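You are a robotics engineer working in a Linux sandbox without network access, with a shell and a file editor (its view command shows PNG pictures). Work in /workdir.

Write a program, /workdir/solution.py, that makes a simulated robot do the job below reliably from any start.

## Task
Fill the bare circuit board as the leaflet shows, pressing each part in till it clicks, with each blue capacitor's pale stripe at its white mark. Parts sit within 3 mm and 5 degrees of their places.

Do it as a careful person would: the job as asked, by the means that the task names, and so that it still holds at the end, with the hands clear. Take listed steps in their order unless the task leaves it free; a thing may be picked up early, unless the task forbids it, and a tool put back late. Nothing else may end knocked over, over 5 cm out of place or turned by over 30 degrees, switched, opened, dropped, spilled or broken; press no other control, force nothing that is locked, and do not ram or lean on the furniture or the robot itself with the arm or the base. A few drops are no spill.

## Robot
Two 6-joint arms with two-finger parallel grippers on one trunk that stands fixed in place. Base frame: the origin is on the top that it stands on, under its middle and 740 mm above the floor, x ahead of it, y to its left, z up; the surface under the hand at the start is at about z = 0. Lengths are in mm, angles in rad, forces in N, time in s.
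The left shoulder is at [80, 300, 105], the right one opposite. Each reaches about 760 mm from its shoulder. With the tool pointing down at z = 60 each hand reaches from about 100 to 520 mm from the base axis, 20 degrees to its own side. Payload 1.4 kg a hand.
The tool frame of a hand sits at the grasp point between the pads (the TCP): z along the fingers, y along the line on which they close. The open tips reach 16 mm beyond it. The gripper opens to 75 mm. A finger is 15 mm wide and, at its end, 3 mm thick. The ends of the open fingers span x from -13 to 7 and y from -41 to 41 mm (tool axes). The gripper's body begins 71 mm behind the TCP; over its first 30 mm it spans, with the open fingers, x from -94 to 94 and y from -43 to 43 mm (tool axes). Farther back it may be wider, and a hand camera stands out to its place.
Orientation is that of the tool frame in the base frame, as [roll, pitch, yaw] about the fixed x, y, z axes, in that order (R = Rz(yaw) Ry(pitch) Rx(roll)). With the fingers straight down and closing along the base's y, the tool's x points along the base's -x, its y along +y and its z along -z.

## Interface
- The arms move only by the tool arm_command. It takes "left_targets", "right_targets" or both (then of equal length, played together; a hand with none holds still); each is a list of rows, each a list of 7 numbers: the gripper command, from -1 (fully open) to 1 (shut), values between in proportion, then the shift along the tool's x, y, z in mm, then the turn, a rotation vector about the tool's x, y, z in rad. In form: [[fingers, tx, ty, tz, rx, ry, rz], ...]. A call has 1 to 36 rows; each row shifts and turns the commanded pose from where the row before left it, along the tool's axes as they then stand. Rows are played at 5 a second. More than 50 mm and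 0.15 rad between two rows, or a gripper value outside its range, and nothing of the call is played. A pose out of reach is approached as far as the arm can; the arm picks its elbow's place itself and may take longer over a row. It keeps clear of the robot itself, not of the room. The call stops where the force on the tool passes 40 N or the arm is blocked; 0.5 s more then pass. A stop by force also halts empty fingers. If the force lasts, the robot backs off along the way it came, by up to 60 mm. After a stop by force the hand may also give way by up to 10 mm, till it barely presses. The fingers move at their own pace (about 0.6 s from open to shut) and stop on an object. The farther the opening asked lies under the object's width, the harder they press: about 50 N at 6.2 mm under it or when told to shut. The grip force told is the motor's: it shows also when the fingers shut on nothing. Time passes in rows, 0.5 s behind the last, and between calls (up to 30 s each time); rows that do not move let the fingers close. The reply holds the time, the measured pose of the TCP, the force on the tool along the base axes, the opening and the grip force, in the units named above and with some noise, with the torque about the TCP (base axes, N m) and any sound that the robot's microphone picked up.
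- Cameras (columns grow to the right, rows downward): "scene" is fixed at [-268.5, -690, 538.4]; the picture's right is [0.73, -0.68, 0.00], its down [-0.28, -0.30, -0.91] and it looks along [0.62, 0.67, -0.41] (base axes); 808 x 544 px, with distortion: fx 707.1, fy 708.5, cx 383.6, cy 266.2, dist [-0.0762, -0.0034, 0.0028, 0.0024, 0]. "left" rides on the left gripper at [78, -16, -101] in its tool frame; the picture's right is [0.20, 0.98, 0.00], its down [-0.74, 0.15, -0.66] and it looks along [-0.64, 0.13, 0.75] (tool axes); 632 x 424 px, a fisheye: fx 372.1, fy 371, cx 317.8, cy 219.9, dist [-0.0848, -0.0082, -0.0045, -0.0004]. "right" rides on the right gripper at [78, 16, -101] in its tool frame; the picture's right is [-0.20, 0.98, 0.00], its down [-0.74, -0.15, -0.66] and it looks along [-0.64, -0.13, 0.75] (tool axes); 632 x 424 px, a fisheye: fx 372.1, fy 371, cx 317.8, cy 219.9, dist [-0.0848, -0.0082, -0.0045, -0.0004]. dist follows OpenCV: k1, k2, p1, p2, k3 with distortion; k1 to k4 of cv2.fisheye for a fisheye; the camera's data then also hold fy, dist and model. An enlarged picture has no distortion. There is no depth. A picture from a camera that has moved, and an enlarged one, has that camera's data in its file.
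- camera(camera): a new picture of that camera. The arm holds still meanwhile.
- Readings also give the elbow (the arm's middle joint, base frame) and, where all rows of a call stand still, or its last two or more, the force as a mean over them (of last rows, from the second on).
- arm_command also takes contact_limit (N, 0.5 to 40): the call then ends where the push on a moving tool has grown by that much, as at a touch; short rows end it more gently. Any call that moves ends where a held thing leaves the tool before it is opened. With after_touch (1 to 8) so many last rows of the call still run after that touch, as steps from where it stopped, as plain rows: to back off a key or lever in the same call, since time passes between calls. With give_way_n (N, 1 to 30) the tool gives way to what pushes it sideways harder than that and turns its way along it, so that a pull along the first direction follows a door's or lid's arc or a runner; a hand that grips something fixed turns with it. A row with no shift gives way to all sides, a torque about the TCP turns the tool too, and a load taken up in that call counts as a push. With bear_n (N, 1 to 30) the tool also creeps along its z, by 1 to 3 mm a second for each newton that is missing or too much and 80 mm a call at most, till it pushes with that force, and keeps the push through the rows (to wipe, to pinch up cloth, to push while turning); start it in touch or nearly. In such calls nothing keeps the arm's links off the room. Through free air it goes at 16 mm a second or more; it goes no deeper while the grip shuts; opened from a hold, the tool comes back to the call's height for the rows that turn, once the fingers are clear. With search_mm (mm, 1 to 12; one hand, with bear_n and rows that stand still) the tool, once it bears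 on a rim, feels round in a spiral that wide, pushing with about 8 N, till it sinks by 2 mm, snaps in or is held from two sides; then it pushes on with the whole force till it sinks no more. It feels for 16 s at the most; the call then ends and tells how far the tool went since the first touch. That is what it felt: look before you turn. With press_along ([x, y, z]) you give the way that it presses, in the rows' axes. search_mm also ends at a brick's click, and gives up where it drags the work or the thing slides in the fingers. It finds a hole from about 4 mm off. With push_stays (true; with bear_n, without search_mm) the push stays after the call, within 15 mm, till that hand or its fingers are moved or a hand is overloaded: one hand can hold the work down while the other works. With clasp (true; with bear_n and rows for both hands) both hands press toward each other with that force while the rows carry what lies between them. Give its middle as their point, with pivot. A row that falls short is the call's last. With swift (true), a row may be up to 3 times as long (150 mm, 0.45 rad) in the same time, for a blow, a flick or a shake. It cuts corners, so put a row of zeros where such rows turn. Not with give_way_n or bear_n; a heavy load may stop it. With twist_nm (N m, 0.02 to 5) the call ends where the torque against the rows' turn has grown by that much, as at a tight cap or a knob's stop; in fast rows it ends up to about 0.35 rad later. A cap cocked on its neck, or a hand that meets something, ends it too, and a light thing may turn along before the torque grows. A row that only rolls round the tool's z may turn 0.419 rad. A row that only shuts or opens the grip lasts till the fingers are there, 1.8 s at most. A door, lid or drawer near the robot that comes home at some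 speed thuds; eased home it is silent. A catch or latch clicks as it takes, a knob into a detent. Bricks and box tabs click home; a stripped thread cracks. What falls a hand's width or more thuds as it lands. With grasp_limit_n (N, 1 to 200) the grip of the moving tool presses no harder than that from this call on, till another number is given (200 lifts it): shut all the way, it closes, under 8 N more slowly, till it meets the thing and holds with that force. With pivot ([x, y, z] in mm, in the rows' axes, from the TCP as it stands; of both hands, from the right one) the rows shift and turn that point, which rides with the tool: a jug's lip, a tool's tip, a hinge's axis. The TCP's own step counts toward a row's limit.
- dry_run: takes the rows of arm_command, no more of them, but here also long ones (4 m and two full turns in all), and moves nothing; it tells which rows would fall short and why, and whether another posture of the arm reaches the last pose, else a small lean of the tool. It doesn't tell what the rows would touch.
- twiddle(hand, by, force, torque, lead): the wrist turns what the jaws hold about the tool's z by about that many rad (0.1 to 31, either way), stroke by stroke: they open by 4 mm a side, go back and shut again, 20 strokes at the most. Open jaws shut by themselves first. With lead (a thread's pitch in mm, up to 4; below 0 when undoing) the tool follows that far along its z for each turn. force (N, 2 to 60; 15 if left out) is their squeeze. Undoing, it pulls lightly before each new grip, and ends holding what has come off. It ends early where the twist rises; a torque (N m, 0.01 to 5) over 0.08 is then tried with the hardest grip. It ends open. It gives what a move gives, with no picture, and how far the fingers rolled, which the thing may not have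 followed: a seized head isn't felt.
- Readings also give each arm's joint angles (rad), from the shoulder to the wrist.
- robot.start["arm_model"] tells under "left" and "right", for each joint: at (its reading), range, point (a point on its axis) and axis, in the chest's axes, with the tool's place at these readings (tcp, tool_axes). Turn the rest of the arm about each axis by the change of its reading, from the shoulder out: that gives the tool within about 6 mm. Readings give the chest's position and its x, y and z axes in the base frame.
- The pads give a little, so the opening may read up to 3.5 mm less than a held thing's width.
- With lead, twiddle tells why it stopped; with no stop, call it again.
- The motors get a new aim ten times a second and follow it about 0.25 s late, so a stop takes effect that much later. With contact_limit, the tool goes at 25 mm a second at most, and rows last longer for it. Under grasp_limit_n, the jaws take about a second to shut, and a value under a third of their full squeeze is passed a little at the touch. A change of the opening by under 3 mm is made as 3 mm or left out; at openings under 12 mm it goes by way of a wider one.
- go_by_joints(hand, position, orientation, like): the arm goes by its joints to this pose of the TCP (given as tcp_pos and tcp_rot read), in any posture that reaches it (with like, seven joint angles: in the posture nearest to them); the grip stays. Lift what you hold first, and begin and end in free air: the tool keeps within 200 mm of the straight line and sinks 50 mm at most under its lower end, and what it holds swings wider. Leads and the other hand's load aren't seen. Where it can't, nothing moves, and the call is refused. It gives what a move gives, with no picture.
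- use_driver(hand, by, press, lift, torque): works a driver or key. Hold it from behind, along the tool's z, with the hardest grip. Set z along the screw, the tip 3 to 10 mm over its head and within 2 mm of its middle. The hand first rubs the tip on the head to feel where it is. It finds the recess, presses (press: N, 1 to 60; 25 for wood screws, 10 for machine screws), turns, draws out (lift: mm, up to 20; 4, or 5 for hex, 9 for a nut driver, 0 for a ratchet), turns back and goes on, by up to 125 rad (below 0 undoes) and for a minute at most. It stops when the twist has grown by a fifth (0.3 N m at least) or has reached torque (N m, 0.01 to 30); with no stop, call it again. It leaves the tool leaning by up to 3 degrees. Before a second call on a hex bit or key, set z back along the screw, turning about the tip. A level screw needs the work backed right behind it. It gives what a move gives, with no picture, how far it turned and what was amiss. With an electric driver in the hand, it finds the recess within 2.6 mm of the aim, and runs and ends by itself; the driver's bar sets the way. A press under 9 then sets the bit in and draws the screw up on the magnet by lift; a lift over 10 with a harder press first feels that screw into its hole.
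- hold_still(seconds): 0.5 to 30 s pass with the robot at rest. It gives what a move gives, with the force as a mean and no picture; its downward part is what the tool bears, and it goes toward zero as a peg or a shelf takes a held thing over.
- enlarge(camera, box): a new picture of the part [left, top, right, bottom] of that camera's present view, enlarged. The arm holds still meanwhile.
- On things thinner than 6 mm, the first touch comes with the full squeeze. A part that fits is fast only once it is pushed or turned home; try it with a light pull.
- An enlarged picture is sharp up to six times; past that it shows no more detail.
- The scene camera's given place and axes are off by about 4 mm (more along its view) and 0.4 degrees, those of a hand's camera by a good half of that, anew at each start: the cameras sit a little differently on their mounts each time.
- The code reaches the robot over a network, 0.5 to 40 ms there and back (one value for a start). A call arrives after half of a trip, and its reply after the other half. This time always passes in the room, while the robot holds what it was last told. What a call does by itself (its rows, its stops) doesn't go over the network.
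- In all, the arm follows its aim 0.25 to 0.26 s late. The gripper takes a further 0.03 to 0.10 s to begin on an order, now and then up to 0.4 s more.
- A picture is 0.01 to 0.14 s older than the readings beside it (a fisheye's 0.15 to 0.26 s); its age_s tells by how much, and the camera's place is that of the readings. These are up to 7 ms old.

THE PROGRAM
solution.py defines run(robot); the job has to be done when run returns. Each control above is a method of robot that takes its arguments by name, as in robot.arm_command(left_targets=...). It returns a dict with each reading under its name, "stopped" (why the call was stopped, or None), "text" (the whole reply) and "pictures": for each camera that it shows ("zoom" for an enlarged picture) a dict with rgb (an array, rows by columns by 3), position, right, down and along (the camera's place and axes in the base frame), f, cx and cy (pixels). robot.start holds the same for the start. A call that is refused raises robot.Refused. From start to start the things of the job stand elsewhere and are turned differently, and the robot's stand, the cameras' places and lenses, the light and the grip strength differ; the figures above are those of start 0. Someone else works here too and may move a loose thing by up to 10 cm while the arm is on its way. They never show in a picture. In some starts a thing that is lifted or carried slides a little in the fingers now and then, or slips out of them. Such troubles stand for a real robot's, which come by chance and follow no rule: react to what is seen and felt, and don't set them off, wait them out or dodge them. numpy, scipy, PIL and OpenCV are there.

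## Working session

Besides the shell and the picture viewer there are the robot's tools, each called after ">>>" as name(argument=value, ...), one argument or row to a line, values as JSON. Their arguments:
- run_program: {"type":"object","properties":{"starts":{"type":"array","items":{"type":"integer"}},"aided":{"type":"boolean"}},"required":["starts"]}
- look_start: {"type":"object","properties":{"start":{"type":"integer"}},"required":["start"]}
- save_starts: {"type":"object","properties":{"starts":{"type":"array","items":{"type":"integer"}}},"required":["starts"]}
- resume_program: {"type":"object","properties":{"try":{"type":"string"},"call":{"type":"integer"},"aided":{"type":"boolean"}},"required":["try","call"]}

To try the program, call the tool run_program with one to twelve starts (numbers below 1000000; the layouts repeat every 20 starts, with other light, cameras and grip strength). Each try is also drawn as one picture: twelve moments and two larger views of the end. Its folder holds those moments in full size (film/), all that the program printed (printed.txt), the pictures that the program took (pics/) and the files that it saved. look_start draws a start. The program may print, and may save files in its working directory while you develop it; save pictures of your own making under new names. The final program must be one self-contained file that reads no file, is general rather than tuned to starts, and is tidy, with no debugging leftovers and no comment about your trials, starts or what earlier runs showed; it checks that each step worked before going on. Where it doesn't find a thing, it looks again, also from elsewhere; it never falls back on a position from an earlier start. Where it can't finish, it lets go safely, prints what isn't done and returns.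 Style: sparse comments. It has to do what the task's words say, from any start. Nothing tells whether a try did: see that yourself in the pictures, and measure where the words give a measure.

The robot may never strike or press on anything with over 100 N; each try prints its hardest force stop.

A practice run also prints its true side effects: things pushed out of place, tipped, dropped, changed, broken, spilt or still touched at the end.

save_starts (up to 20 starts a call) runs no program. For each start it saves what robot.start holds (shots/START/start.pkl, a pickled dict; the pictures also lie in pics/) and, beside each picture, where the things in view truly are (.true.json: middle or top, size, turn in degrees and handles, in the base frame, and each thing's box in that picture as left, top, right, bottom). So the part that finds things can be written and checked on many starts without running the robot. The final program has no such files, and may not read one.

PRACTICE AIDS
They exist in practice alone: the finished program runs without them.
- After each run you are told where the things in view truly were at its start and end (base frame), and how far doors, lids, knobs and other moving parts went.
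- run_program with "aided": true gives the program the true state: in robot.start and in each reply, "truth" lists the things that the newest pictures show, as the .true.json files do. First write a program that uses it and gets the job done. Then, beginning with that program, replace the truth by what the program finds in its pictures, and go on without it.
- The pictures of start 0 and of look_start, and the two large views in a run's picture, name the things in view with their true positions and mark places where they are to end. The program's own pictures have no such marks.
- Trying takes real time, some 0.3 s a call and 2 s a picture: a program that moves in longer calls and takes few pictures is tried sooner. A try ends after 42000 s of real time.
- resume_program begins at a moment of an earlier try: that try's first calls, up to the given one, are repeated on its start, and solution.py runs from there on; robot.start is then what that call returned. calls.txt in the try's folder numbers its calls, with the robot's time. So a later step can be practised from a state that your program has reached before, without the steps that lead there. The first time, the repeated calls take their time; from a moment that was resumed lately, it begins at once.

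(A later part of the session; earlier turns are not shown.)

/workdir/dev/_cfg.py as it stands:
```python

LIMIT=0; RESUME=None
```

>>> run_program(
  starts=[310,313,316,317],
)

```text
start 310: the program ran to its end; ended at 2219 s after 1291 calls; force stops 0; side effects: none; picture: runs/051_start310/film.png
truly, at the start (base frame, mm): cartridge fuse middle [543.0, -364.0, 20.0], turned -180.0 degrees; white header middle [438.0, 81.0, 20.0], turned -33.0 degrees; red header middle [231.0, -310.0, 20.0], turned -69.0 degrees; film capacitor middle [431.0, 148.0, 21.0], turned -167.0 degrees; film capacitor middle [359.0, -275.0, 21.0], turned 42.0 degrees; power relay middle [280.0, 210.0, 28.0], turned -175.0 degrees; cement resistor middle [197.0, -121.0, 5.0], turned 148.0 degrees; cement resistor middle [314.0, 15.0, 20.0], turned -51.0 degrees; finned rectifier middle [302.0, -95.0, 23.0], turned 80.0 degrees; ring choke middle [163.0, -11.0, 10.0], turned -67.0 degrees; electrolytic capacitor middle [530.0, 205.0, 31.0], turned 115.0 degrees; electrolytic capacitor middle [524.0, 132.0, 31.0], turned 64.0 degrees; electrolytic capacitor middle [523.0, -140.0, 31.0], turned 113.0 degrees; electrolytic capacitor middle [449.0, -277.0, 31.0], turned 25.0 degrees; bare board middle [403.0, -70.0, 38.0], turned -90.0 degrees; board kit pallet middle [493.0, -70.0, 20.0], turned -90.0 degrees
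truly, at the end (base frame, mm): cartridge fuse middle [358.0, -82.0, 42.0], turned -90.0 degrees; white header middle [358.0, 8.0, 37.0], turned 90.0 degrees; red header middle [358.0, -154.0, 37.0], turned -90.0 degrees; film capacitor middle [400.0, -87.0, 41.0], turned 90.0 degrees; film capacitor middle [400.0, -48.0, 41.0], turned 90.0 degrees; power relay middle [400.0, -2.0, 41.0], turned -90.0 degrees; cement resistor middle [358.0, -19.0, 43.0], turned -90.0 degrees; cement resistor middle [358.0, -43.0, 43.0], turned 90.0 degrees; finned rectifier middle [359.0, -126.0, 47.0], turned -90.0 degrees; ring choke middle [400.0, -134.0, 49.0], turned -90.0 degrees; electrolytic capacitor middle [445.0, -49.0, 56.0], turned -90.0 degrees; electrolytic capacitor middle [445.0, -91.0, 56.0], turned -90.0 degrees; electrolytic capacitor middle [445.0, -133.0, 56.0], turned -90.0 degrees; electrolytic capacitor middle [445.0, -7.0, 56.0], turned -90.0 degrees; bare board middle [404.0, -70.0, 38.0], turned -90.0 degrees; board kit pallet middle [493.0, -70.0, 20.0], turned -90.0 degrees
the red header has shifted in the fingers

start 313: the program ran to its end; ended at 21545 s after 9289 calls; force stops 0; side effects: none; picture: runs/051_start313/film.png
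truly, at the start (base frame, mm): cartridge fuse middle [125.0, -171.0, 5.0], turned 56.0 degrees; white header middle [428.0, 244.0, 10.0], turned -70.0 degrees; red header middle [162.0, -117.0, 20.0], turned 70.0 degrees; film capacitor middle [280.0, 172.0, 21.0], turned -138.0 degrees; film capacitor middle [346.0, -351.0, 21.0], turned -148.0 degrees; power relay middle [203.0, 162.0, 28.0], turned -29.0 degrees; cement resistor middle [381.0, 214.0, 20.0], turned -65.0 degrees; cement resistor middle [403.0, 48.0, 20.0], turned 76.0 degrees; finned rectifier middle [363.0, -298.0, 33.0], turned -61.0 degrees; ring choke middle [380.0, -214.0, 25.0], turned -117.0 degrees; electrolytic capacitor middle [383.0, 169.0, 31.0], turned -90.0 degrees; electrolytic capacitor middle [459.0, 118.0, 30.0], turned -81.0 degrees; electrolytic capacitor middle [478.0, -171.0, 31.0], turned -53.0 degrees; electrolytic capacitor middle [404.0, -279.0, 31.0], turned -61.0 degrees; bare board middle [353.0, -70.0, 38.0], turned -90.0 degrees; board kit pallet middle [443.0, -70.0, 20.0], turned -90.0 degrees
truly, at the end (base frame, mm): cartridge fuse middle [307.0, -82.0, 42.0], turned -90.0 degrees; white header middle [307.0, 7.0, 37.0], turned -90.0 degrees; red header middle [307.0, -155.0, 37.0], turned 90.0 degrees; film capacitor middle [349.0, -89.0, 41.0], turned 90.0 degrees; film capacitor middle [349.0, -48.0, 41.0], turned 90.0 degrees; power relay middle [349.0, -2.0, 41.0], turned -90.0 degrees; cement resistor middle [307.0, -21.0, 43.0], turned -90.0 degrees; cement resistor middle [307.0, -44.0, 43.0], turned -90.0 degrees; finned rectifier middle [308.0, -127.0, 47.0], turned -90.0 degrees; ring choke middle [349.0, -135.0, 49.0], turned -90.0 degrees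; electrolytic capacitor middle [394.0, -134.0, 56.0], turned -90.0 degrees; electrolytic capacitor middle [394.0, -92.0, 56.0], turned -90.0 degrees; electrolytic capacitor middle [393.0, -50.0, 56.0], turned -90.0 degrees; electrolytic capacitor middle [394.0, -8.0, 56.0], turned -90.0 degrees; bare board middle [353.0, -71.0, 38.0], turned -90.0 degrees; leaflet middle [614.0, -70.0, 148.0], turned -90.0 degrees
the red header is not where it was
there is no way to handle the white header
the white header is not where it was
no white header was found
no white header was found
no white header was found
no white header was found
no white header was found
no white header was found
no white header was found
no white header was found
no white header was found
no white header was found
no white header was found
no white header was found
no white header was found
no white header was found
no white header was found
no white header was found
no white header was found
no white header was found
no white header was found
no white header was found
no white header was found
no white header was found
no film capacitor was found
no film capacitor was found
no film capacitor was found
no film capacitor was found
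no film capacitor was found
no film capacitor was found
no film capacitor was found
no film capacitor was found
no film capacitor was found
no film capacitor was found
no film capacitor was found
no film capacitor was found
no film capacitor was found
no film capacitor was found
no film capacitor was found
no film capacitor was found
no film capacitor was found
no film capacitor was found
no film capacitor was found
no film capacitor was found
no film capacitor was found
no film capacitor was found
no film capacitor was found
no film capacitor was found
there is no way to handle the relay
the relay is not where it was
no relay was found
the capacitor has shifted in the fingers

start 316: the program ran to its end; ended at 1926 s after 983 calls; force stops 0; side effects: none; picture: runs/051_start316/film.png
truly, at the start (base frame, mm): cartridge fuse middle [566.0, -288.0, 20.0], turned 75.0 degrees; white header middle [241.0, 29.0, 20.0], turned 17.0 degrees; red header middle [373.0, -300.0, 20.0], turned -47.0 degrees; film capacitor middle [360.0, 249.0, 21.0], turned -90.0 degrees; film capacitor middle [417.0, -335.0, 13.0], turned 11.0 degrees; power relay middle [304.0, -77.0, 28.0], turned -116.0 degrees; cement resistor middle [544.0, 151.0, 20.0], turned -44.0 degrees; cement resistor middle [313.0, 191.0, 22.0], turned 101.0 degrees; finned rectifier middle [307.0, -332.0, 16.0], turned 33.0 degrees; ring choke middle [243.0, -232.0, 25.0], turned 140.0 degrees; electrolytic capacitor middle [435.0, 248.0, 31.0], turned -11.0 degrees; electrolytic capacitor middle [461.0, 180.0, 31.0], turned 93.0 degrees; electrolytic capacitor middle [428.0, -200.0, 31.0], turned -84.0 degrees; electrolytic capacitor middle [422.0, -284.0, 31.0], turned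 -164.0 degrees; bare board middle [403.0, -20.0, 38.0], turned -90.0 degrees; board kit pallet middle [493.0, -20.0, 20.0], turned -90.0 degrees
truly, at the end (base frame, mm): cartridge fuse middle [357.0, -32.0, 42.0], turned -90.0 degrees; white header middle [357.0, 58.0, 37.0], turned 90.0 degrees; red header middle [357.0, -104.0, 37.0], turned -90.0 degrees; film capacitor middle [399.0, -37.0, 41.0], turned -90.0 degrees; film capacitor middle [399.0, 2.0, 41.0], turned 90.0 degrees; power relay middle [399.0, 48.0, 41.0], turned -90.0 degrees; cement resistor middle [357.0, 30.0, 43.0], turned -90.0 degrees; cement resistor middle [357.0, 7.0, 43.0], turned 90.0 degrees; finned rectifier middle [358.0, -76.0, 47.0], turned -90.0 degrees; ring choke middle [399.0, -84.0, 49.0], turned 90.0 degrees; electrolytic capacitor middle [444.0, -41.0, 56.0], turned -90.0 degrees; electrolytic capacitor middle [443.0, -83.0, 56.0], turned -90.0 degrees; electrolytic capacitor middle [444.0, 1.0, 56.0], turned -90.0 degrees; electrolytic capacitor middle [444.0, 43.0, 56.0], turned -90.0 degrees; bare board middle [403.0, -20.0, 38.0], turned -90.0 degrees; board kit pallet middle [493.0, -20.0, 20.0], turned -90.0 degrees
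the resistor is not where it was

start 317: the program ran to its end; ended at 1918 s after 1055 calls; force stops 0; side effects: none; picture: runs/051_start317/film.png
truly, at the start (base frame, mm): cartridge fuse middle [456.0, -215.0, 20.0], turned 45.0 degrees; white header middle [224.0, -47.0, 20.0], turned -14.0 degrees; red header middle [502.0, 127.0, 20.0], turned 86.0 degrees; film capacitor middle [332.0, 320.0, 21.0], turned 36.0 degrees; film capacitor middle [326.0, -228.0, 13.0], turned 164.0 degrees; power relay middle [179.0, 5.0, 16.0], turned -153.0 degrees; cement resistor middle [275.0, 320.0, 20.0], turned -147.0 degrees; cement resistor middle [246.0, 245.0, 20.0], turned 9.0 degrees; finned rectifier middle [411.0, -196.0, 23.0], turned -170.0 degrees; ring choke middle [247.0, -184.0, 25.0], turned 97.0 degrees; electrolytic capacitor middle [440.0, 317.0, 30.0], turned -108.0 degrees; electrolytic capacitor middle [509.0, 190.0, 31.0], turned -81.0 degrees; electrolytic capacitor middle [428.0, -81.0, 31.0], turned 14.0 degrees; electrolytic capacitor middle [436.0, -145.0, 31.0], turned 160.0 degrees; bare board middle [403.0, 80.0, 38.0], turned -90.0 degrees; board kit pallet middle [493.0, 80.0, 20.0], turned -90.0 degrees
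truly, at the end (base frame, mm): cartridge fuse middle [357.0, 68.0, 42.0], turned 90.0 degrees; white header middle [357.0, 158.0, 37.0], turned -90.0 degrees; red header middle [357.0, -4.0, 37.0], turned 90.0 degrees; film capacitor middle [399.0, 62.0, 41.0], turned -90.0 degrees; film capacitor middle [399.0, 102.0, 41.0], turned 90.0 degrees; power relay middle [399.0, 148.0, 41.0], turned -90.0 degrees; cement resistor middle [357.0, 130.0, 43.0], turned 90.0 degrees; cement resistor middle [357.0, 106.0, 43.0], turned -90.0 degrees; finned rectifier middle [358.0, 24.0, 47.0], turned -90.0 degrees; ring choke middle [399.0, 16.0, 49.0], turned -90.0 degrees; electrolytic capacitor middle [444.0, 59.0, 56.0], turned -90.0 degrees; electrolytic capacitor middle [444.0, 17.0, 56.0], turned -90.0 degrees; electrolytic capacitor middle [444.0, 143.0, 56.0], turned -90.0 degrees; electrolytic capacitor middle [444.0, 101.0, 56.0], turned -90.0 degrees; bare board middle [403.0, 80.0, 38.0], turned -90.0 degrees; board kit pallet middle [493.0, 80.0, 20.0], turned -90.0 degrees
```

```bash
cd /workdir; ls src dev; cat dev/mk.sh build.sh; sed -n 977,1126p solution.py
```

```text
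dev:
_cfg.py
anch.py
anch2.py
anchortest.py
aniso.py
aniso2.py
balk.py
balk2.py
balk3.py
base0.py
berth.py
bias.py
board0.py
board_only.py
cal0.py
caldata.pkl
caldata.py
calmod.py
cam0.py
cands.py
cands2.py
chk.py
chokebase.py
chokeland.py
chokesearch.py
choketest.py
chokeview.py
closed.py
collect.py
depthstat.py
det.py
dims.py
dist.py
drift.py
e10.py
e2.py
e3.py
e4.py
e5.py
e6.py
e7.py
e8.py
e9.py
fade.py
fade2.py
fade3.py
fade4.py
final_047.py
fitall.py
fits.pkl
flex.py
fric.py
furn.py
homeoff.py
k0.py
lib.py
lift1.py
mem.py
mid.py
miss.py
mk.sh
nearplan.py
offs.py
offs2.py
offs3.py
offs4.py
order_048.png
pecks.py
plantest.py
presses.py
probeanchor.py
recal.py
recrate.py
refit.py
reinspect.py
relayview.py
rerun.py
resid.py
rises.py
rivals.py
run.py
seatbias.py
shape.py
show.py
sight.pkl
soft.py
src_029
src_030
src_035
src_036
src_037
src_040
src_042
src_043
src_045
src_046
src_047
sub.py
sum.py
survey.py
t.py
t1.py
tex.py
v.py
wander.py
watchtest.py
watchtest2.py
watchtest3.py
why.py
whyseat.py
x1.py
z.py

src:
a_math.py
b_world.py
c_vision.py
d_parts.py
e_arm.py
f_grips.py
g_cell.py
h_plan.py
i_hands.py
j_job.py
#!/bin/bash
# mk.sh LIMIT [try call]
cd /workdir
if [ -n "$2" ]; then R="('$2',$3)"; else R=None; fi
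printf "\nLIMIT=$1; RESUME=$R\n" > dev/_cfg.py
./build.sh dev/run.py dev/_cfg.py $EXTRA
#!/bin/sh
# ./build.sh [dev files...] -> solution.py
cd /workdir && cat src/*.py "$@" > solution.py
# ---------------------------------------------------------------- the arms

OPEN = 75.
STRETCHED = .8
SAG = np.array([0, .8, -.7, 5.5, 6, 0]) * 1e-3
BACKLASH = np.array([2.3, .25, .25, .25, .5, .5]) * 1e-3
STICTION = np.array([3.5, 5, 7, 7, 4, 4]) * 1e-3
# The errors of an arm: its joints' offsets, its camera's mount, the controller's own correction, its sag, and its foot's place.
ERROR_SPREAD = np.r_[[.04] * 6, [2.5] * 3, [.005] * 3, 2, 3, 4, .01, .02, .015, [5e-4] * 3, 2e-3, 3e-3, 1e-3, 150, 150]
UNMODELLED = np.diag(np.repeat([.35, .0013], 3) ** 2)
ROOM = Body([lathe([(60, 0), (60, 75)], 'other', sides=10), box(60, 60, (0, 700), 'other'),
             box((780, 900), 2000, (0, 900), 'other'), box((0, 900), (580, 900), (0, 220), 'other')]
            + [box((24, 96), (y - 100, y + 100), (0, 20), 'other') for y in (300, -300)])


class Setback(Exception):
    """A step did not work out; the job looks again and goes on from what it then finds."""


class Balked(Setback):
    """The robot would not go on, to keep clear of itself."""


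def weight_torques(q):
    upper = q[..., 1]
    fore = upper + q[..., 2] - np.pi / 2
    hand = fore + q[..., 3] - np.pi / 2
    wrist = -(.87 + .88 * np.cos(q[..., 4])) * np.sin(hand)
    elbow = wrist + 5.4 * np.cos(fore) + 1.6 * np.sin(fore)
    return np.stack([0 * upper, elbow + 9.1 * np.sin(upper), elbow, wrist, -.6 * np.sin(q[..., 4]) * np.cos(hand), 0 * upper], -1)


def between(A, B, step=20., swing=.1):
    """Poses along the straight line from A to B, without A."""
    spin = log6(inv(A) @ B)[3:]
    count = int(max(1, np.ceil(norm(B[:3, 3] - A[:3, 3]) / step), np.ceil(norm(spin) / swing)))
    share = np.arange(1, count + 1)[:, None] / count
    poses = A @ exp6(share * np.r_[0, 0, 0, spin])
    poses[:, :3, 3] = A[:3, 3] + share * (B[:3, 3] - A[:3, 3])
    return poses


def densify(path, step=40., swing=.135):
    """Joint positions along a path, without its start, close enough together to be rows."""
    if slack(np.array(path)).min() < -.15:
        raise Setback('an arm cannot go that way')
    out = []
    for a, b in zip(path, path[1:]):
        poses = forward(np.linspace(a, b, 13))
        count = np.ceil(12 * max(norm(np.diff(poses[:, :3, 3], axis=0)).max() / step,
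                                 angle_between(poses[1:], poses[:-1]).max() / swing, 1e-3))
        out += list(np.linspace(a, b, int(count) + 1)[1:])
    return np.array(out)


def told_pose(picture):
    return pose(Rotation.from_matrix(np.array([picture[k] for k in ('right', 'down', 'along')]).T).as_matrix(), picture['position'])


def finger_pairs(opening, count=None):
    """Points on both fingers in the tool's frame, for each opening."""
    points = FINGER_POINTS[:count] + np.multiply.outer(opening, [[0, .5, 0]])
    return np.concatenate([points, points * (1, -1, 1)], -2)


class Arm:
    """One arm: its readings, its calibration against the board, its moves and its camera."""

    def __init__(self, robot, name):
        self.robot, self.name, self.side, self.other = robot, name, SIDE[name], None
        self.foot = pose(position=np.array(robot.start['chest position']) + (60, 300 * self.side, 0))
        self.base = shift(-380) @ self.foot
        self.errors, self.doubt, self.sightings = 0 * ERROR_SPREAD, np.diag(ERROR_SPREAD ** 2), []
        self.motors, self.q, self.clicks = None, None, 0
        self.note(robot.start)
        self.aim, self.command, self.adrift, self.trail = self.q, forward(self.q), False, []
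        self.opening, self.load = OPEN, None
        self.home = np.array([.12 * self.side, -.05, 1.45, 1., 0, 0])
        picture = robot.start['pictures'][name]
        self.mount = inv(self.foot @ forward(self.q)) @ told_pose(picture)
        self.palm, self.palm_balls = palm(self.mount)
        self.wide, self.gain = View(picture), np.ones(3)

    def note(self, reply):
        j = self.joints = reply[self.name + '_joint angles']
        q = np.array([-self.side * j[0], j[1], j[3], j[4], self.side * (j[5] - np.pi / 2), self.side * j[6]])
        miss = reply[self.name + '_tcp_pos'] - (self.foot @ forward(q))[:3, 3]
        self.turn_motors(q + np.linalg.pinv(jacobian(q)[:3]) @ miss)
        self.width = reply[self.name + '_width']
        self.clicks += bool(re.search('heard.*(snap|click)', reply.get('text', '')))

    def turn_motors(self, motors):
        """The links trail the motors by their backlash."""
        self.motors, self.q = motors, motors if self.q is None else np.clip(self.q, motors - BACKLASH, motors + BACKLASH)

    @property
    def parked(self):
        return np.abs(self.aim - self.home).max() < .02

    # -- where things truly are

    def true_joints(self, q, errors):
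        """The controller makes up for the offsets by one motion of the tool, as far as a small change of the joints gives it."""
        change = joint_rates(q, errors[..., 12:18] + (errors[..., 2:3] + errors[..., 3:4]) * (232, 0, 0, 0, 0, 0))
        q = q + change / np.maximum(np.abs(change).max(-1, keepdims=True) / .15, 1)
        torques = weight_torques(q)
        return q + errors[..., :6] + (SAG + errors[..., 18:24]) * torques + 1.3e-3 * np.tanh(10 * torques) * (0, 0, 0, 1, 1, 0)

    @property
    def stand(self):
        return shift(*self.errors[24:]) @ self.base

    def tool_at(self, q):
        return self.stand @ forward(self.true_joints(q, self.errors))

    @property
    def tool(self):
        return self.tool_at(self.q)

    def lens(self, errors=None):
        errors = self.errors if errors is None else errors
        return pose(position=errors[..., 6:9]) @ self.mount @ exp6(errors[..., 6:12] * [0, 0, 0, 1, 1, 1])

    def joints_for(self, T):
        true = backward(inv(self.stand) @ T)
        q = true - self.errors[:6]
        for _ in range(5):
            q = q + true - self.true_joints(q, self.errors)
        return q

    def camera_slopes(self, q):
        """The camera's poses at these joint readings, and how each calibration error moves them."""
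        errors = self.errors + 1e-5 * np.eye(len(self.errors) + 1, len(self.errors), -1)
        cameras = shift(*errors[:, 24:].T) @ self.base @ forward(self.true_joints(q[:, None], errors)) @ self.lens(errors)
        return cameras[:, 0], np.swapaxes(twist_at(cameras[:, :1, :3, 3], cameras[:, 1:] @ inv(cameras[:, :1])), 1, 2) / 1e-5

    def learn(self, view, information):
        """Fit the joint offsets, the stand and the camera's mount to all the camera poses seen so far."""
        self.sightings.append((view.q, view.T, information @ np.linalg.inv(np.eye(6) + UNMODELLED @ information)))
        q, seen, weights = map(np.array, zip(*self.sightings))
        trust = np.ones(len(q))
        for step in range(4):
            cameras, slopes = self.camera_slopes(q)
            miss = twist_at(cameras[:, :3, 3], seen @ inv(cameras))
            if step > 1:
                trust = 1 / (1 + np.einsum('ni,nij,nj->n', miss, weights, miss) / 25)
            weighted = np.swapaxes(slopes, 1, 2) @ weights * trust[:, None, None]
            self.doubt = np.linalg.inv((weighted @ slopes).sum(0) + np.diag(ERROR_SPREAD ** -2))
            self.errors = self.errors + self.doubt @ ((weighted @ miss[..., None]).sum(0)[:, 0] - self.errors / ERROR_SPREAD ** 2)
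```

```bash
cd /workdir && sed -n 1310,1341p solution.py; sed -n 1431,1640p solution.py
```

```text
    # -- looking

    def outlooks(self, targets, distance, elevation, count=4000):
        """Joint positions that show a target above the fingers, with the direction that each looks from."""
        around, up = RANDOM.uniform(0, 2 * np.pi, count), np.radians(RANDOM.uniform(*elevation, count))
        targets = np.atleast_2d(targets)[RANDOM.integers(len(np.atleast_2d(targets)), size=count)]
        cameras = (pose(position=targets) @ turn(Z, around) @ turn(Y, np.pi / 2 + up) @ shift(z=-RANDOM.uniform(*distance, count))
                   @ turn(Z, RANDOM.uniform(-np.pi, np.pi, count)) @ turn(Y, RANDOM.uniform(-.25, .25, count))
                   @ turn(X, -RANDOM.uniform(.28, .38, count)))
        q = self.joints_for(cameras @ inv(self.lens()))
        keep = (slack(q) > .08) & (q[:, 1] > -1) & (q[:, 2] > STRETCHED)
        return q[keep], cameras[keep]

    def look(self, point=None, radius=None):
        """A wide picture, or an enlarged one of a ball."""
        if point is None:
            picture = self.robot.camera(camera=self.name)['pictures'][self.name]
        else:
            local = apply(inv(self.tool @ self.lens()), point)
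            centre, half = self.wide.project_local(local), np.clip(self.wide.focus[0] * radius / norm(local), 40, 200)
            centre = np.clip(centre, half / 2, self.wide.size - half / 2)
            bounds = np.r_[np.maximum(centre - half, 0), np.minimum(centre + half, self.wide.size - 1)]
            picture = self.robot.enlarge(camera=self.name, box=[int(v) for v in bounds])['pictures']['zoom']
        self.turn_motors(backward(inv(self.foot) @ told_pose(picture) @ inv(self.mount)))
        view = View(picture, self.tool @ self.lens(), self.hand_bodies(inv(self.lens()), self.width)[:2] + [(RAILS, inv(self.lens()))],
                    self.bodies()[:2] + self.other.bodies())
        slopes = self.camera_slopes(self.q[None])[1][0]
        view.sureness = np.linalg.inv(slopes @ self.doubt @ slopes.T + 2 * UNMODELLED)
        view.gain, view.q = self.gain, self.q
        return view


# ---------------------------------------------------------------- finding the parts

SEARCH_AREA = grid(np.arange(-290., 251, 20), np.arange(-420., 421, 20), [12.])
GOOD_FIT = .5


class Part:
    def __init__(self, kind, T):
        self.kind, self.T = kind, T
        self.grip = self.hold = self.place = self.fast = None

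    @property
    def middle(self):
        return apply(self.T, self.kind.middle)


class Cell:
    """What is known of the work place, and the looking that it comes from."""

    def __init__(self, robot):
        self.robot = robot
        self.arms = [Arm(robot, name) for name in SIDE]
        self.arms[0].other, self.arms[1].other = self.arms[::-1]
        self.loose, self.seated, self.mishaps, self.unseen = [], [], [], []
        self.surveyed = False

    def things(self, without=None):
        return FURNITURE + [(part.kind.body, part.T) for part in self.loose + self.seated if part is not without]

    def fixed(self, arm):
        return [(ROOM, arm.stand @ inv(arm.foot))]

    def obstacles(self, arm, without=None):
        unseen = [] if self.surveyed else [(Body([box(1400, 1400, (0, 75), 'other')]), np.eye(4))]
        return self.things(without) + self.fixed(arm) + unseen + arm.other.bodies() + arm.other.carried()

    def park(self, arm):
        if not arm.parked:
            arm.travel(arm.home, self.obstacles(arm))

    def make_room(self, arm):
        """Park the other arm, if need be after getting out of its way."""
        try:
            self.park(arm.other)
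        except Setback:
            self.park(arm)
            self.park(arm.other)

    def visit(self, arm, choices, margin=25.):
        """Go to the first of these joint positions that has room and a free way; returns its index."""
        scene = self.obstacles(arm)
        for at in range(0, min(len(choices), 400), 20):
            for index in at + np.flatnonzero(arm.gap(choices[at:at + 20], scene, margin) >= margin)[:2]:
                if path := arm.route(choices[index], scene):
                    arm.travel(choices[index], scene, path)
                    return index
        return None

    def anchor(self, view, unsure=False, furniture=LANDMARKS, least=.3):
        """Anchor a view on the furniture and the seated parts, if need be from farther off."""
        scene = self.things() + [item for arm in self.arms for item in arm.carried()]
        landmarks, reaches = furniture + [(part.kind.bulk, part.T) for part in self.seated], (4, 3, 3, 2, 1.2, .8, .6)
        agreed = None if unsure else anchor(view, scene, landmarks, reaches, least)
        return agreed or anchor(view, scene, landmarks, (5, 5) + reaches, .3 if unsure else .36, search=True)

    def sight(self, arm, point=None, radius=None, unsure=False):
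        """Take a picture, anchor it on the furniture, and add it to the arm's calibration."""
        view = arm.look(point, radius)
        agreed = self.anchor(view, unsure)
        if agreed and agreed[1] > 150:
            arm.learn(view, agreed[0])
        return view

    def calibrate(self, arm):
        """Look at the board from different postures till the arm's errors are known."""
        centre, views = BOARD_TOP * UP, []
        for attempt in range(24):
            found = len(arm.sightings)
            if found:
                qs, _ = arm.outlooks(centre, (190, 310), (42, 85))
                slopes = arm.camera_slopes(qs[:250])[1] * np.repeat([1, 250], 3)[:, None]
                order = np.argsort(-np.einsum('nij,jk,nik->n', slopes, arm.doubt, slopes) * (1 if found > 1 else -1))
            else:
                qs, _ = arm.outlooks(centre + RANDOM.normal(0, 15 * attempt, 3) * (1, 1, 0), (290, 340), (55, 85))
                order = np.argsort(arm.tool_at(qs)[:, X, 3] - arm.tool_at(qs)[:, Z, 3])
            if self.visit(arm, qs[order], 28 if found > 2 else 40) is None:
                continue
            views.append(arm.look())
            information = locate_board(views[-1], 40 if found > 1 else 200)
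            if information is not None:
                arm.learn(views[-1], information)
            if len(arm.sightings) == 8:
                break
        else:
            raise Setback(f'the {arm.name} hand did not find the board')
        guesses, arm.sightings = [arm.tool_at(view.q) @ arm.lens() for view in views], []
        for view, guess in zip(views, guesses):
            view.T = guess
            information = locate_board(view, 10)
            if information is not None:
                arm.learn(view, information)
        if not arm.other.sightings:
            arm.other.base = arm.stand @ inv(arm.foot) @ arm.other.foot
        return views

    def covered(self, arm, cameras, points):
        """Which of the points each camera pose shows well, clear of the hand's own fingers."""
        local = apply(inv(cameras), points)
        pixels = arm.wide.project_local(local)
        steep = (cameras[:, None, Z, 3] - points[:, Z]) > .6 * norm(local)
        fingertip = arm.wide.project_local(apply(inv(arm.lens()), TIP * UP))
        clear = pixels[..., 1] < fingertip[1] - 25 + .55 * np.maximum(np.abs(pixels[..., 0] - fingertip[0]) - 15 - 1.4 * arm.width, 0)
        return arm.wide.holds(pixels, 15) & clear & steep & (norm(local) < 380)

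    def scan(self, arm, points, times=2):
        """Wide pictures that between them show the points so many times."""
        qs, cameras = arm.outlooks(points, (200, 320), (50, 88), 3000)
        keep = arm.gap(qs, self.obstacles(arm), 25) >= 25
        qs, shown = qs[keep], self.covered(arm, cameras[keep], points)
        wanted, views = times * shown.any(0).astype(float), []
        while len(qs) and (shown @ wanted).max() > min(12, .1 * len(points)):
            order = np.argsort(-(shown @ wanted))
            index = self.visit(arm, qs[order])
            if index is None:
                break
            views.append(self.sight(arm))
            wanted = np.maximum(wanted - shown[order[index]], 0)
            keep = norm(arm.tool_at(qs)[:, :3, 3] - arm.tool[:3, 3]) > 40
            qs, shown = qs[keep], shown[keep]
        return views

    def close_up(self, arm, point, radius, before, without=None):
        """An enlarged picture of a place, from a direction unlike those of the views before."""
        qs, cameras = arm.outlooks(point, (175, 290), (38, 75), 6000)
        if not len(qs):
            return None
        offsets = cameras[:, :3, 3] - point
        alike = np.max([unit(offsets) @ unit(view.eye - point) for view in before] + [0 * qs[:, 0]], 0)
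        order = np.argsort(3 * alike + .25 * np.abs(qs - arm.q).max(1) + norm(offsets) / 400)[:1500]
        order = order[arm.gap(qs[order], self.obstacles(arm), 20) >= 20]
        blockers = [(body, np.eye(4)) for body in (TENT, BOARD, FIXTURE)] + self.things(without)[len(FURNITURE):]
        order = [i for i in order[:90] if in_sight(blockers, cameras[i, :3, 3], point[None], 12)[0]
                 and in_sight(arm.bodies(qs[i])[:2], cameras[i, :3, 3], point[None])[0]]
        if self.visit(arm, qs[order], 20) is None:
            return None
        return self.sight(arm, point, radius)

    def inspect(self, point, kinds, radius, without=None):
        """Look at a place from several sides; returns the best fit of these kinds and the views."""
        scene, views, fit = self.things(without), [], None
        arms = sorted(self.arms, key=lambda arm: abs(norm(arm.stand[:2, 3] - point[:2]) - 340) + 80 * arm.parked)
        for count in (3, 4, 5):
            while arms and len(views) < count:
                self.make_room(arms[0])
                view = self.close_up(arms[0], point, radius, views, without)
                if view is None:
                    arms.pop(0)
                else:
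                    views.append(view)
            if len(views) < (count if fit else 1):
                break
            clues = [Clues(view, scene, point) for view in views]
            fits = sorted((recognise(kind, clues, scene, point) for kind in kinds), key=lambda fit: -fit.merit)
            fit, *others = [fit for fit in fits if fit.quality > max(other.quality for other in fits) - .45]
            fit.lead = min([fit.lead] + [fit.merit - other.merit for other in others])
            if fit.quality < GOOD_FIT - .2 or fit.quality > GOOD_FIT + .1 and fit.lead > 30:
                break
            point, arms = apply(fit.T, fit.kind.middle), arms[::-1]
        return fit, views

    def missing(self):
        found = [part.kind for part in self.loose + self.seated + [arm.load for arm in self.arms if arm.load]]
        return [kind for kind in KINDS for _ in range(sum(k is kind for k, _, _ in LEAFLET) - found.count(kind))]

    def within_reach(self, points):
        x, y, _ = apply(self.arms[0].foot @ inv(self.arms[0].stand), points).T
        return (x > 108) & (np.abs(y) < 560)

    def search(self, views, area):
        """Inspect what these views show and the scene doesn't explain, the clearest first, till no part is missing."""
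        tried = []
        for least in (.4, .22):
            if not self.missing():
                break
            found = [item for item in strangers(views, self.things(), area) if item[0] > least and self.within_reach(item[1])][:40]
            if least > .3:
                found.sort(key=lambda item: (item[1][Y] > -40, SIGNS.index(item[2]), -item[0]))
            for _, point, (_, kinds, radius) in found:
                known = self.things()[len(FURNITURE):]
                if (set(kinds) & set(self.missing()) and clearance(known, point[None]) > 3
                        and not any(set(kinds) <= set(same) and norm(point - place) < 20 for place, same in tried)
                        and len(tried) < 6):
                    fit, _ = self.inspect(point, kinds, 2.2 * radius + 26)
                    if fit and fit.quality > GOOD_FIT + .2 * (fit.lead < 15):
                        self.loose.append(Part(fit.kind, resting(fit.kind, fit.T, self.things())))
                    else:
                        tried.append((point, kinds))

    def survey(self):
        views = []
        for arm in self.arms:
            own = self.calibrate(arm)
            own += self.scan(arm, SEARCH_AREA[(SEARCH_AREA[:, Y] * arm.side > -30) & self.within_reach(SEARCH_AREA)])
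            arm.gain[:] = white_balance(own, FURNITURE)
            self.park(arm)
            views += own
        self.search(views, SEARCH_AREA)
        self.surveyed = True
```

View /workdir/runs/051_start313/film.png

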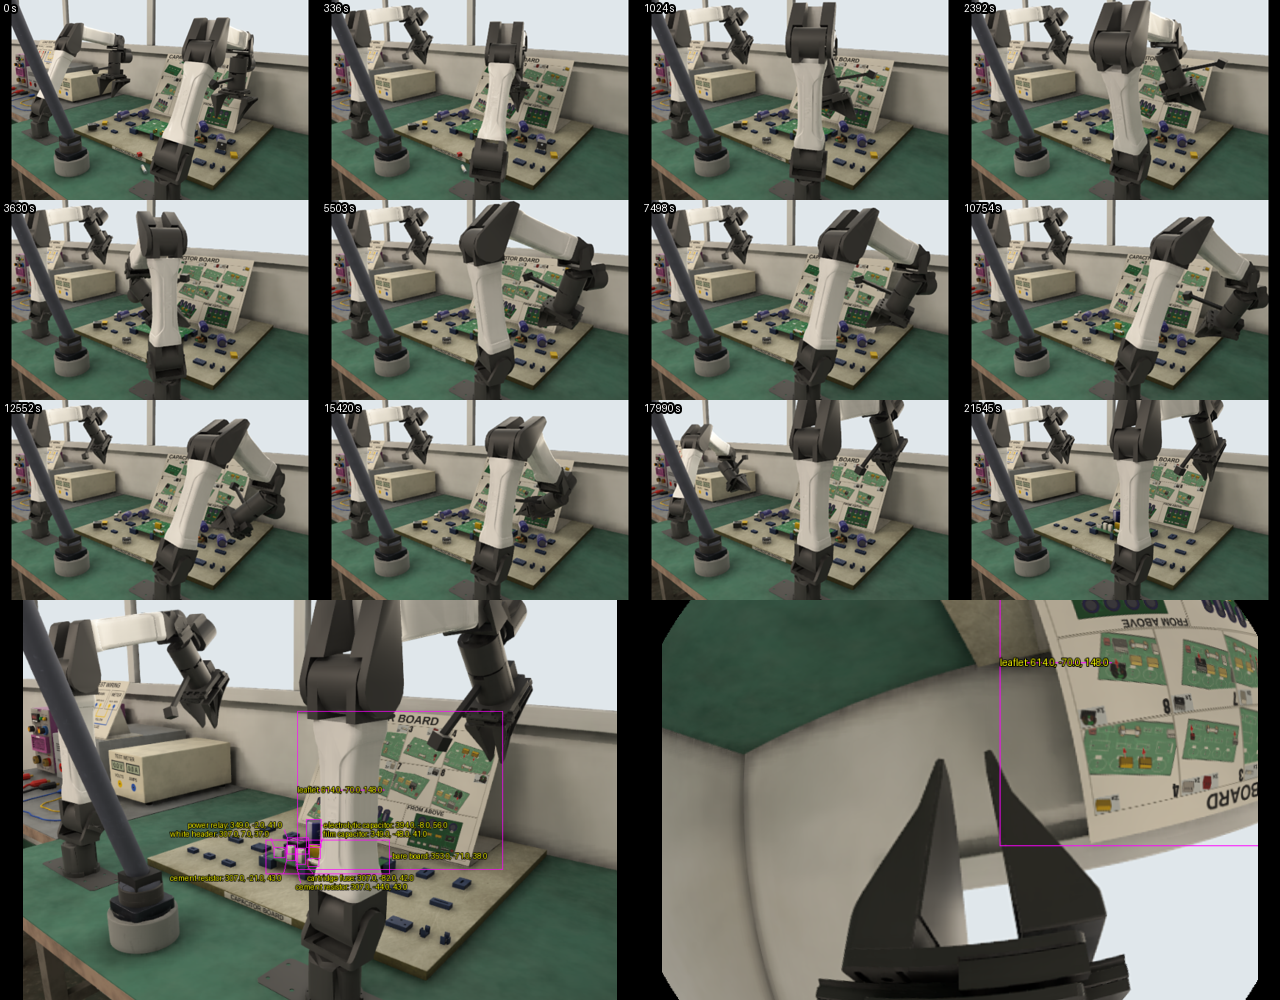

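```bash
cd /workdir && ls runs/051_start313/pics | grep '_left.png' | sort -n | tr '\n' ' ' | cut -c1-1500; echo; ls runs/051_start313/pics | wc -l; sed -n 1216,1309p solution.py; sed -n 1127,1139p solution.py; cat dev/run.py
```

```text
000_left.png 010_left.png 012_left.png 015_left.png 018_left.png 021_left.png 023_left.png 025_left.png 028_left.png 030_left.png 034_left.png 038_left.png 040_left.png 044_left.png 047_left.png 050_left.png 052_left.png 055_left.png 247_left.png 347_left.png 521_left.png 523_left.png 598_left.png 601_left.png 604_left.png 606_left.png 608_left.png 610_left.png 612_left.png 614_left.png 616_left.png 687_left.png 689_left.png 691_left.png 693_left.png 695_left.png 697_left.png 699_left.png 702_left.png 704_left.png 706_left.png 770_left.png 772_left.png 774_left.png 776_left.png 778_left.png 780_left.png 783_left.png 785_left.png 787_left.png 789_left.png 855_left.png 858_left.png 860_left.png 862_left.png 864_left.png 866_left.png 868_left.png 870_left.png 873_left.png 875_left.png 938_left.png 940_left.png 943_left.png 945_left.png 947_left.png 950_left.png 952_left.png 954_left.png 999_left.png 1001_left.png 1003_left.png 1005_left.png 1007_left.png 1009_left.png 1012_left.png 1014_left.png 1016_left.png 1080_left.png 1082_left.png 1084_left.png 1086_left.png 1088_left.png 1090_left.png 1092_left.png 1094_left.png 1096_left.png 1187_left.png 1189_left.png 1191_left.png 1193_left.png 1195_left.png 1197_left.png 1199_left.png 1201_left.png 1203_left.png 1205_left.png 1268_left.png 1270_left.png 1272_left.png 1274_left.png 1276_left.png 1278_left.png 1280_left.png 1282_left.png 1284_left.png 1354_left.png 1357_left.png 1359_left.png 1361_left.png 1363_left.png 1365_left.png 13

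7920

    def follow(self, path, step=40.):
        qs = list(densify([self.aim, *path], step))
        last = [self.aim, *qs][-2]
        self.play(qs[:-1] + [.35 * last + .65 * qs[-1], .08 * last + .92 * qs[-1], qs[-1], qs[-1]])

    def glide(self, T, step=8.):
        """Go in a straight line, with the command ahead of each joint by its friction."""
        path = self.joints_for(between(self.tool, T, step))
        if slack(path).min() < -.02:
            raise Setback(f'the {self.name} arm cannot go that way')
        self.follow(path + .8 * STICTION * np.clip((path[-1] - self.q) / .003, -1, 1))

    def away(self, T, move, pivot=np.zeros(3)):
        """Joint positions from a pose along a straight move; where the wrist runs out, the tool leans about the pivot."""
        pivot, path, least = apply(T, pivot), [], 0
        axis = unit(np.cross(pivot - self.stand[:3, 3], UP))
        leaning = about(pivot, np.outer(np.radians(np.arange(0, 45, 2)), np.r_[0, 0, 0, axis])) @ T
        for step in np.linspace(0, move, int(norm(move) / 9) + 2):
            options = self.joints_for(pose(position=step) @ leaning[least:least + 5])
            good = np.flatnonzero(slack(options) > .02)
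            if not len(good):
                break
            path.append(options[good[0]])
            least += good[0]
        return path

    def set_opening(self, opening):
        self.opening = float(np.clip(opening, 0, OPEN))
        self.play([self.aim] * 5)

    def route(self, goal, scene, margin=14.):
        """Joint positions to pass on a free way to the goal, or None."""
        ends = self.gap(np.array([self.q, goal]), scene, margin)

        def free(a, b):
            qs = densify([a, b], 14, .09)
            places = self.tool_at(qs)[:, :3, 3]
            allowed = [gap - 1 + .15 * norm(places - self.tool_at(q)[:3, 3]) for gap, q in zip(ends, (self.q, goal))]
            return (self.gap(qs, scene, margin) >= np.minimum(np.minimum(*allowed), margin - 1)).all()

        def raised(q):
            T = self.tool_at(q)
            options = [q, *self.joints_for(np.array([shift(z=50) @ T, T @ shift(z=-50)])),
                       q - (0, .15, .05, 0, 0, 0), q - (0, .35, .15, 0, 0, 0), q - (0, .6, .1, 0, 0, 0)]
            return [o for o in options if slack(o) > 0 or o is q]

        def length(path):
            return norm(np.diff([self.q, *path], axis=0) * (1, 1, 1, .5, .4, .3)).sum()

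        known = {}

        def passable(path):
            for a, b in zip([self.q, *path], path):
                key = a.tobytes() + b.tobytes()
                if key not in known:
                    known[key] = np.array_equal(a, b) or free(a, b)
                if not known[key]:
                    return False
            return True

        pairs = sorted(([a, b, goal] for a in raised(self.q) for b in raised(goal)), key=length)
        detours = (self.q + goal) / 2 + RANDOM.normal(0, 1, (200, 6)) * (.4, .4, .4, .4, .4, .6) - (0, .3, .1, 0, 0, 0)
        detours = detours[slack(detours) > .05]
        detours = detours[self.gap(detours, scene, margin) >= margin][:12]
        longer = sorted(([a, via, b, goal] for a, b, _ in pairs for via in detours), key=length)
        return next(filter(passable, pairs + [[*self.trail[-2::-1], goal]] + longer), None)

    def travel(self, goal, scene, path=None):
        for berth in (20, 40, 60):
            path = path or self.route(goal, scene) or self.route(goal, scene, 8)
            if path is None:
                break
            try:
                self.trail = [self.q] + [q for q, before in zip(path, [None, *path]) if q is not before and q is not self.q]
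                self.follow(self.trail[1:])
                return (self.adrift or self.parked) and self.reset_command()
            except Balked:
                path = None
                scene = scene + [(body, pose(position=offset) @ T) for body, T in self.other.bodies()[2:]
                                 for offset in berth * np.vstack([np.eye(3), -np.eye(3)])]
        raise Setback(f'the {self.name} arm has no free way')

    def settle(self, T, point=np.zeros(3), within=.7):
        """Work against the joints' friction till a point of the tool is where the pose T has it."""
        goal, levers = self.joints_for(T), np.maximum(norm(jacobian(self.q, point)[:3].T), 60)
        for leeway in (1, 1, 1.2, 1.5, 1.8, 2.2, 2.6, 3):
            if norm(apply(self.tool, point) - apply(T, point)) < within * leeway and angle_between(self.tool, T) < .015 * leeway:
                break
            miss, ahead = goal - self.q, self.aim - self.q
            push = np.sign(miss) * np.maximum(np.sign(miss) * ahead, .6 * STICTION) + .8 * miss
            self.play([self.q + np.where(np.abs(miss) * levers > .5 * within * leeway, np.clip(push, -.025, .025), .7 * ahead)] * 2)
        return norm(apply(self.tool, point) - apply(T, point))

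    # -- what the arm takes up

    def hand_bodies(self, T, opening):
        return [(FINGERS[s], T @ shift(y=s * opening / 2)) for s in (1, -1)] + [(self.palm, T)]

    def bodies(self, q=None, opening=None):
        *links, tool = (self.stand @ T for T in link_frames(self.true_joints(self.q if q is None else q, self.errors)))
        links[0] = links[0] @ shift(-20)
        return list(zip(LINKS, links)) + self.hand_bodies(tool, self.width if opening is None else opening)

    def carried(self):
        return [(self.load.kind.body, self.tool @ self.load.grip)] if self.load else []


import sys,pickle,time,io,os,traceback,re
SEEN=set(); MOVES=[]; TRUTH=[]
LOG=[]; CALLS=[0]; T00=[0]
def pack(v): return dict(new=1,jpg=cv2.imencode('.png',v.rgb)[1],T=v.T,focus=v.focus,middle=v.middle,bend=v.bend,sureness=v.sureness,name=v.name,gain=v.gain,riding=[T for b,T in v.riding],standing=[T for b,T in v.standing])
def shared():
    S={'ROOM':ROOM,'RAILS':RAILS}
    for k in KINDS: S['k'+k.name]=k
    for i,p in enumerate(LEAFLET): S[f'p{i}']=p
    return S
def dump_job(job):
    S={id(v):k for k,v in shared().items()}; S[id(job.robot)]='robot'
    class P(pickle.Pickler):
        def persistent_id(s,o): return S.get(id(o)) or (('cls',o.__name__) if isinstance(o,type) and globals().get(o.__name__) is o and o.__name__!='Rotation' else None)
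    f=io.BytesIO(); P(f).dump(job); return f.getvalue()
def load_job(data,robot):
    S=dict(shared(),robot=robot)
    class U(pickle.Unpickler):
        def persistent_load(s,k): return globals()[k[1]] if isinstance(k,tuple) else S[k]
    job=U(io.BytesIO(data)).load(); job.__dict__.setdefault('mishaps',[]); job.__dict__.setdefault('unseen',[])
    for a in job.arms:
        if len(a.errors)==24 and a.sightings:
            class V: pass
            S=a.sightings; a.errors=0*ERROR_SPREAD; a.base=shift(-380)@a.foot
            for n in (2,4,8,len(S),len(S)):
                a.sightings=S[:n-1]; v=V(); v.q,v.T,W=S[n-1]; a.learn(v,W@np.linalg.inv(np.eye(6)-UNMODELLED@W))
    return job
class Counted:
    def __init__(s,r): s.r=r; s.start=r.start; s.Refused=r.Refused; s.t=0
    def __getattr__(s,n):
        def f(**k):
            CALLS[0]+=1; o=getattr(s.r,n)(**k); s.t=o.get('time_s',s.t); TRUTH[:]=o.get('truth') or TRUTH
            if n=='arm_command':
                h='left' if 'left_targets' in k else 'right'
                odd=[l for l in o['text'].split('\n') if not l.startswith(('time_s','left_','right_','chest'))and l.strip()]
                odd=[l for l in odd if re.sub(r'[-\d.]+','',l) not in SEEN or 'heard' in l or 'short' in l]; SEEN.update(re.sub(r'[-\d.]+','',l) for l in odd)
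                if odd or o['stopped']: say('   !',h,o['stopped'],odd)
            return o
        return f
def truth_of(T,kind):
    b=[t for t in TRUTH if t['name']=='bare board']; c=[t for t in TRUTH if kind.name.split()[-1] in t['name'] and 'centre' in t]
    if not b or not c: return ''
    B=np.array(b[0]['centre'])*(1,1,0); t=min(c,key=lambda t:norm(np.array(t['centre'])-B-T[:3,3]))
    return 'T(%.1f %.1f %.1f) tilt %s'%(*(np.array(t['centre'])-B),t.get('tilt'))
def say(*a): OUT.write(' '.join(str(x) for x in (CALLS[0],)+a)+'\n'); OUT.flush()
def wrap(cls,name,before=None,after=None):
    f=getattr(cls,name)
    def g(self,*a,**k):
        if before: before(self,*a,**k)
        o=f(self,*a,**k)
        if after: after(o,self,*a,**k)
        return o
    setattr(cls,name,g)
def instrument():
    def tracked(fit,job,part,T,views,spread,held=False):
        LOG.append(dict(tag='track',call=CALLS[0],kind=part.kind.name,T=T,spread=spread,views=[pack(v) for v in views],fit=fit and dict(vars(fit),kind=None),scene=[(p.kind.name,p.T) for p in job.loose+job.seated if p is not part]))
        c=apply(T,part.kind.middle)
        if fit: say('   fit',f'#{len(LOG)-1} e{fit.edges:.2f} c{fit.colour:.2f}',*[twist_at(c,e@inv(T))*np.repeat([1,57.3],3) for e in fit.each])
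        else: say('   fit',f'#{len(LOG)-1} NONE')
    wrap(Hands,'track',after=tracked)
    def inspected(o,job,point,kinds,radius,without=None):
        fit,views=o; LOG.append(dict(tag='inspect',call=CALLS[0],point=point,kinds=[k.name for k in kinds],fit=fit and dict(vars(fit),kind=fit.kind.name),views=[pack(v) for v in views],scene=[(p.kind.name,p.T) for p in job.loose+job.seated]))
        say(' inspect',f'#{len(LOG)-1}',point,fit and f'{fit.kind.name} q{fit.quality:.2f} lead{fit.lead:.0f} n{len(views)}')
    wrap(Cell,'inspect',after=inspected)
    def gauged(fit,job,arm,part,goal,fixes):
        if not fit: return
        m=Misfit(part.kind,fit.T,goal); miss=apply(fit.T,feet(part.kind))-apply(m.goal,feet(part.kind))
        say({'press':'  probe','comes_free':'  lift'}.get(sys._getframe(2).f_code.co_name,'  peck'),' '.join(str(x) for x in miss),log6(fit.T@inv(m.goal))[3:]*57.3,'IN'*int(m.entered),len(fixes),truth_of(fit.T,part.kind))
    wrap(Hands,'gauge',after=gauged)
    def planned(o,job,parts,places,ease=0):
        leg,p=o; say('plan',parts[0].kind.name,ease,leg and f"{leg.giver.name[0]}{leg.taker.name[0] if leg.taker else ''}{'' if leg.place else '>put'} {leg.cost:.1f}",f'{time.process_time()-T00[0]:.0f}s')
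    wrap(Planner,'plan',lambda *a,**k:T00.__setitem__(0,time.process_time()),planned)
    for n in('pick','hand_over','put_down','insert','find','find_again','set_aside','recover','push_home'): wrap(Job,n,lambda job,*a,n=n:say(' '+n,f't={job.robot.t:.0f}'))
    N=[0]
    def sighted(view,job,arm,point=None,radius=None,unsure=False):
        if unsure:
            LOG.append(dict(tag='sight',call=CALLS[0],views=[pack(view)],fit=None,q=view.q,scene=[(p.kind.name,p.T) for p in job.loose+job.seated]))
            c=view.eye+150*view.T[:3,2]; say('   sight',f'#{len(LOG)-1}',arm.name,twist_at(c,view.T@inv(OLD[0]))*np.repeat([1,57.3],3),twist_at(c,view.T@inv(arm.tool@arm.lens()))[:3])
    OLD=[0]; wrap(Arm,'look',None,lambda v,arm,*a:(OLD.__setitem__(0,v.T),setattr(v,'name',arm.name))); wrap(Cell,'sight',after=sighted)
    def moved(text,arm,qs,**k):
        MOVES.append((CALLS[0],arm.name,np.array(qs),arm.motors,arm.force,sys._getframe(2).f_code.co_name))
        if MOVES[-1][-1]=='press': say('   press',(arm.q-arm.aim)*1e3,arm.force,(arm.tool@sys._getframe(2).f_locals["part"].grip)[:3,3])
        elif MOVES[-1][-1]=='slide':
            L=sys._getframe(2).f_locals; say('   slide',L['pull'],apply(arm.tool_at(arm.q-L['push']*FLEX),L['foot'])-L['end'],arm.force)
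        elif np.abs(arm.q-arm.aim).max()>.035: say('   OFF',arm.name,(arm.q-arm.aim)*1e3)
    wrap(Arm,'play',after=moved)
    wrap(Arm,'note',None,lambda o,arm,r:setattr(arm,'force',np.array(r[arm.name+'_contact_force'])))
    wrap(Arm,'settle',lambda arm,T,point=np.zeros(3),*a,**k:N.__setitem__(0,(CALLS[0],norm(apply(arm.tool,point)-apply(T,point)))),lambda o,arm,*a,**k:say('   settle',f'{N[0][1]:.1f}->{o:.1f} in {CALLS[0]-N[0][0]}'))
    wrap(Arm,'set_opening',None,lambda o,arm,w,**k:say('   width',arm.name,f'{w:.1f} {arm.width:.1f}'))
    wrap(Arm,'reset_command',None,lambda o,arm:(arm.adrift or not arm.parked or np.abs(arm.q-arm.aim).max()>.015) and say('   reset',arm.name,arm.adrift,(arm.q-arm.aim)*1e3))
    wrap(Job,'step',lambda job,places:CK.__setitem__(CALLS[0],dump_job(job)))
    rec=Job.recover
    def recover(job):
        if sys.exc_info()[0] and not issubclass(sys.exc_info()[0],Setback): say('SETBACK',traceback.format_exc())
        rec(job)
    Job.recover=recover
    NS=[0]
    def told(s,*a):
        say('SETBACK',*a); Exception.__init__(s,*a); NS[0]+=1
        if NS[0]>36: raise KeyboardInterrupt
    Setback.__init__=told
CK={}
import builtins
def print(*a):
    if str(a[0]).startswith('Not done'): say(*a)
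def run(robot):
    global OUT
    np.set_printoptions(precision=1,suppress=True,linewidth=200); cv2.setNumThreads(1)
    OUT=open('trace.txt','w'); instrument(); robot=Counted(robot); job=None
    try:
        if RESUME:
            CALLS[0]=RESUME[1]; job=load_job({k:v for f in __import__('glob').glob(f'/workdir/runs/{RESUME[0]}/ck*.pkl') for k,v in pickle.load(open(f,'rb')).items()}[RESUME[1]],robot)
        else:
            job=Job(robot)
        if LIMIT:
            step=Job.step; n0=len(job.seated)
            def limited(self,places):
                if len(self.seated)>=n0+LIMIT: raise KeyboardInterrupt
                step(self,places)
            Job.step=limited
        job.work(); job.finish()
    except KeyboardInterrupt: pass
    except Exception: say(traceback.format_exc()); builtins.print(traceback.format_exc()[-600:])
    finally:
        if job: CK[CALLS[0]]=dump_job(job)
        pickle.dump(MOVES,open('moves.pkl','wb')); K=list(CK.items())
        for i in range(0,len(K),20): pickle.dump(dict(K[i:i+20]),open(f'ck{i//20:02d}.pkl','wb'))
        for i in range(0,len(LOG),16): pickle.dump(LOG[i:i+16],open(f'log{i//16:02d}.pkl','wb'))
    builtins.print(len(job.seated),'seated',CALLS[0],'calls',round(time.process_time()),'s cpu')
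```

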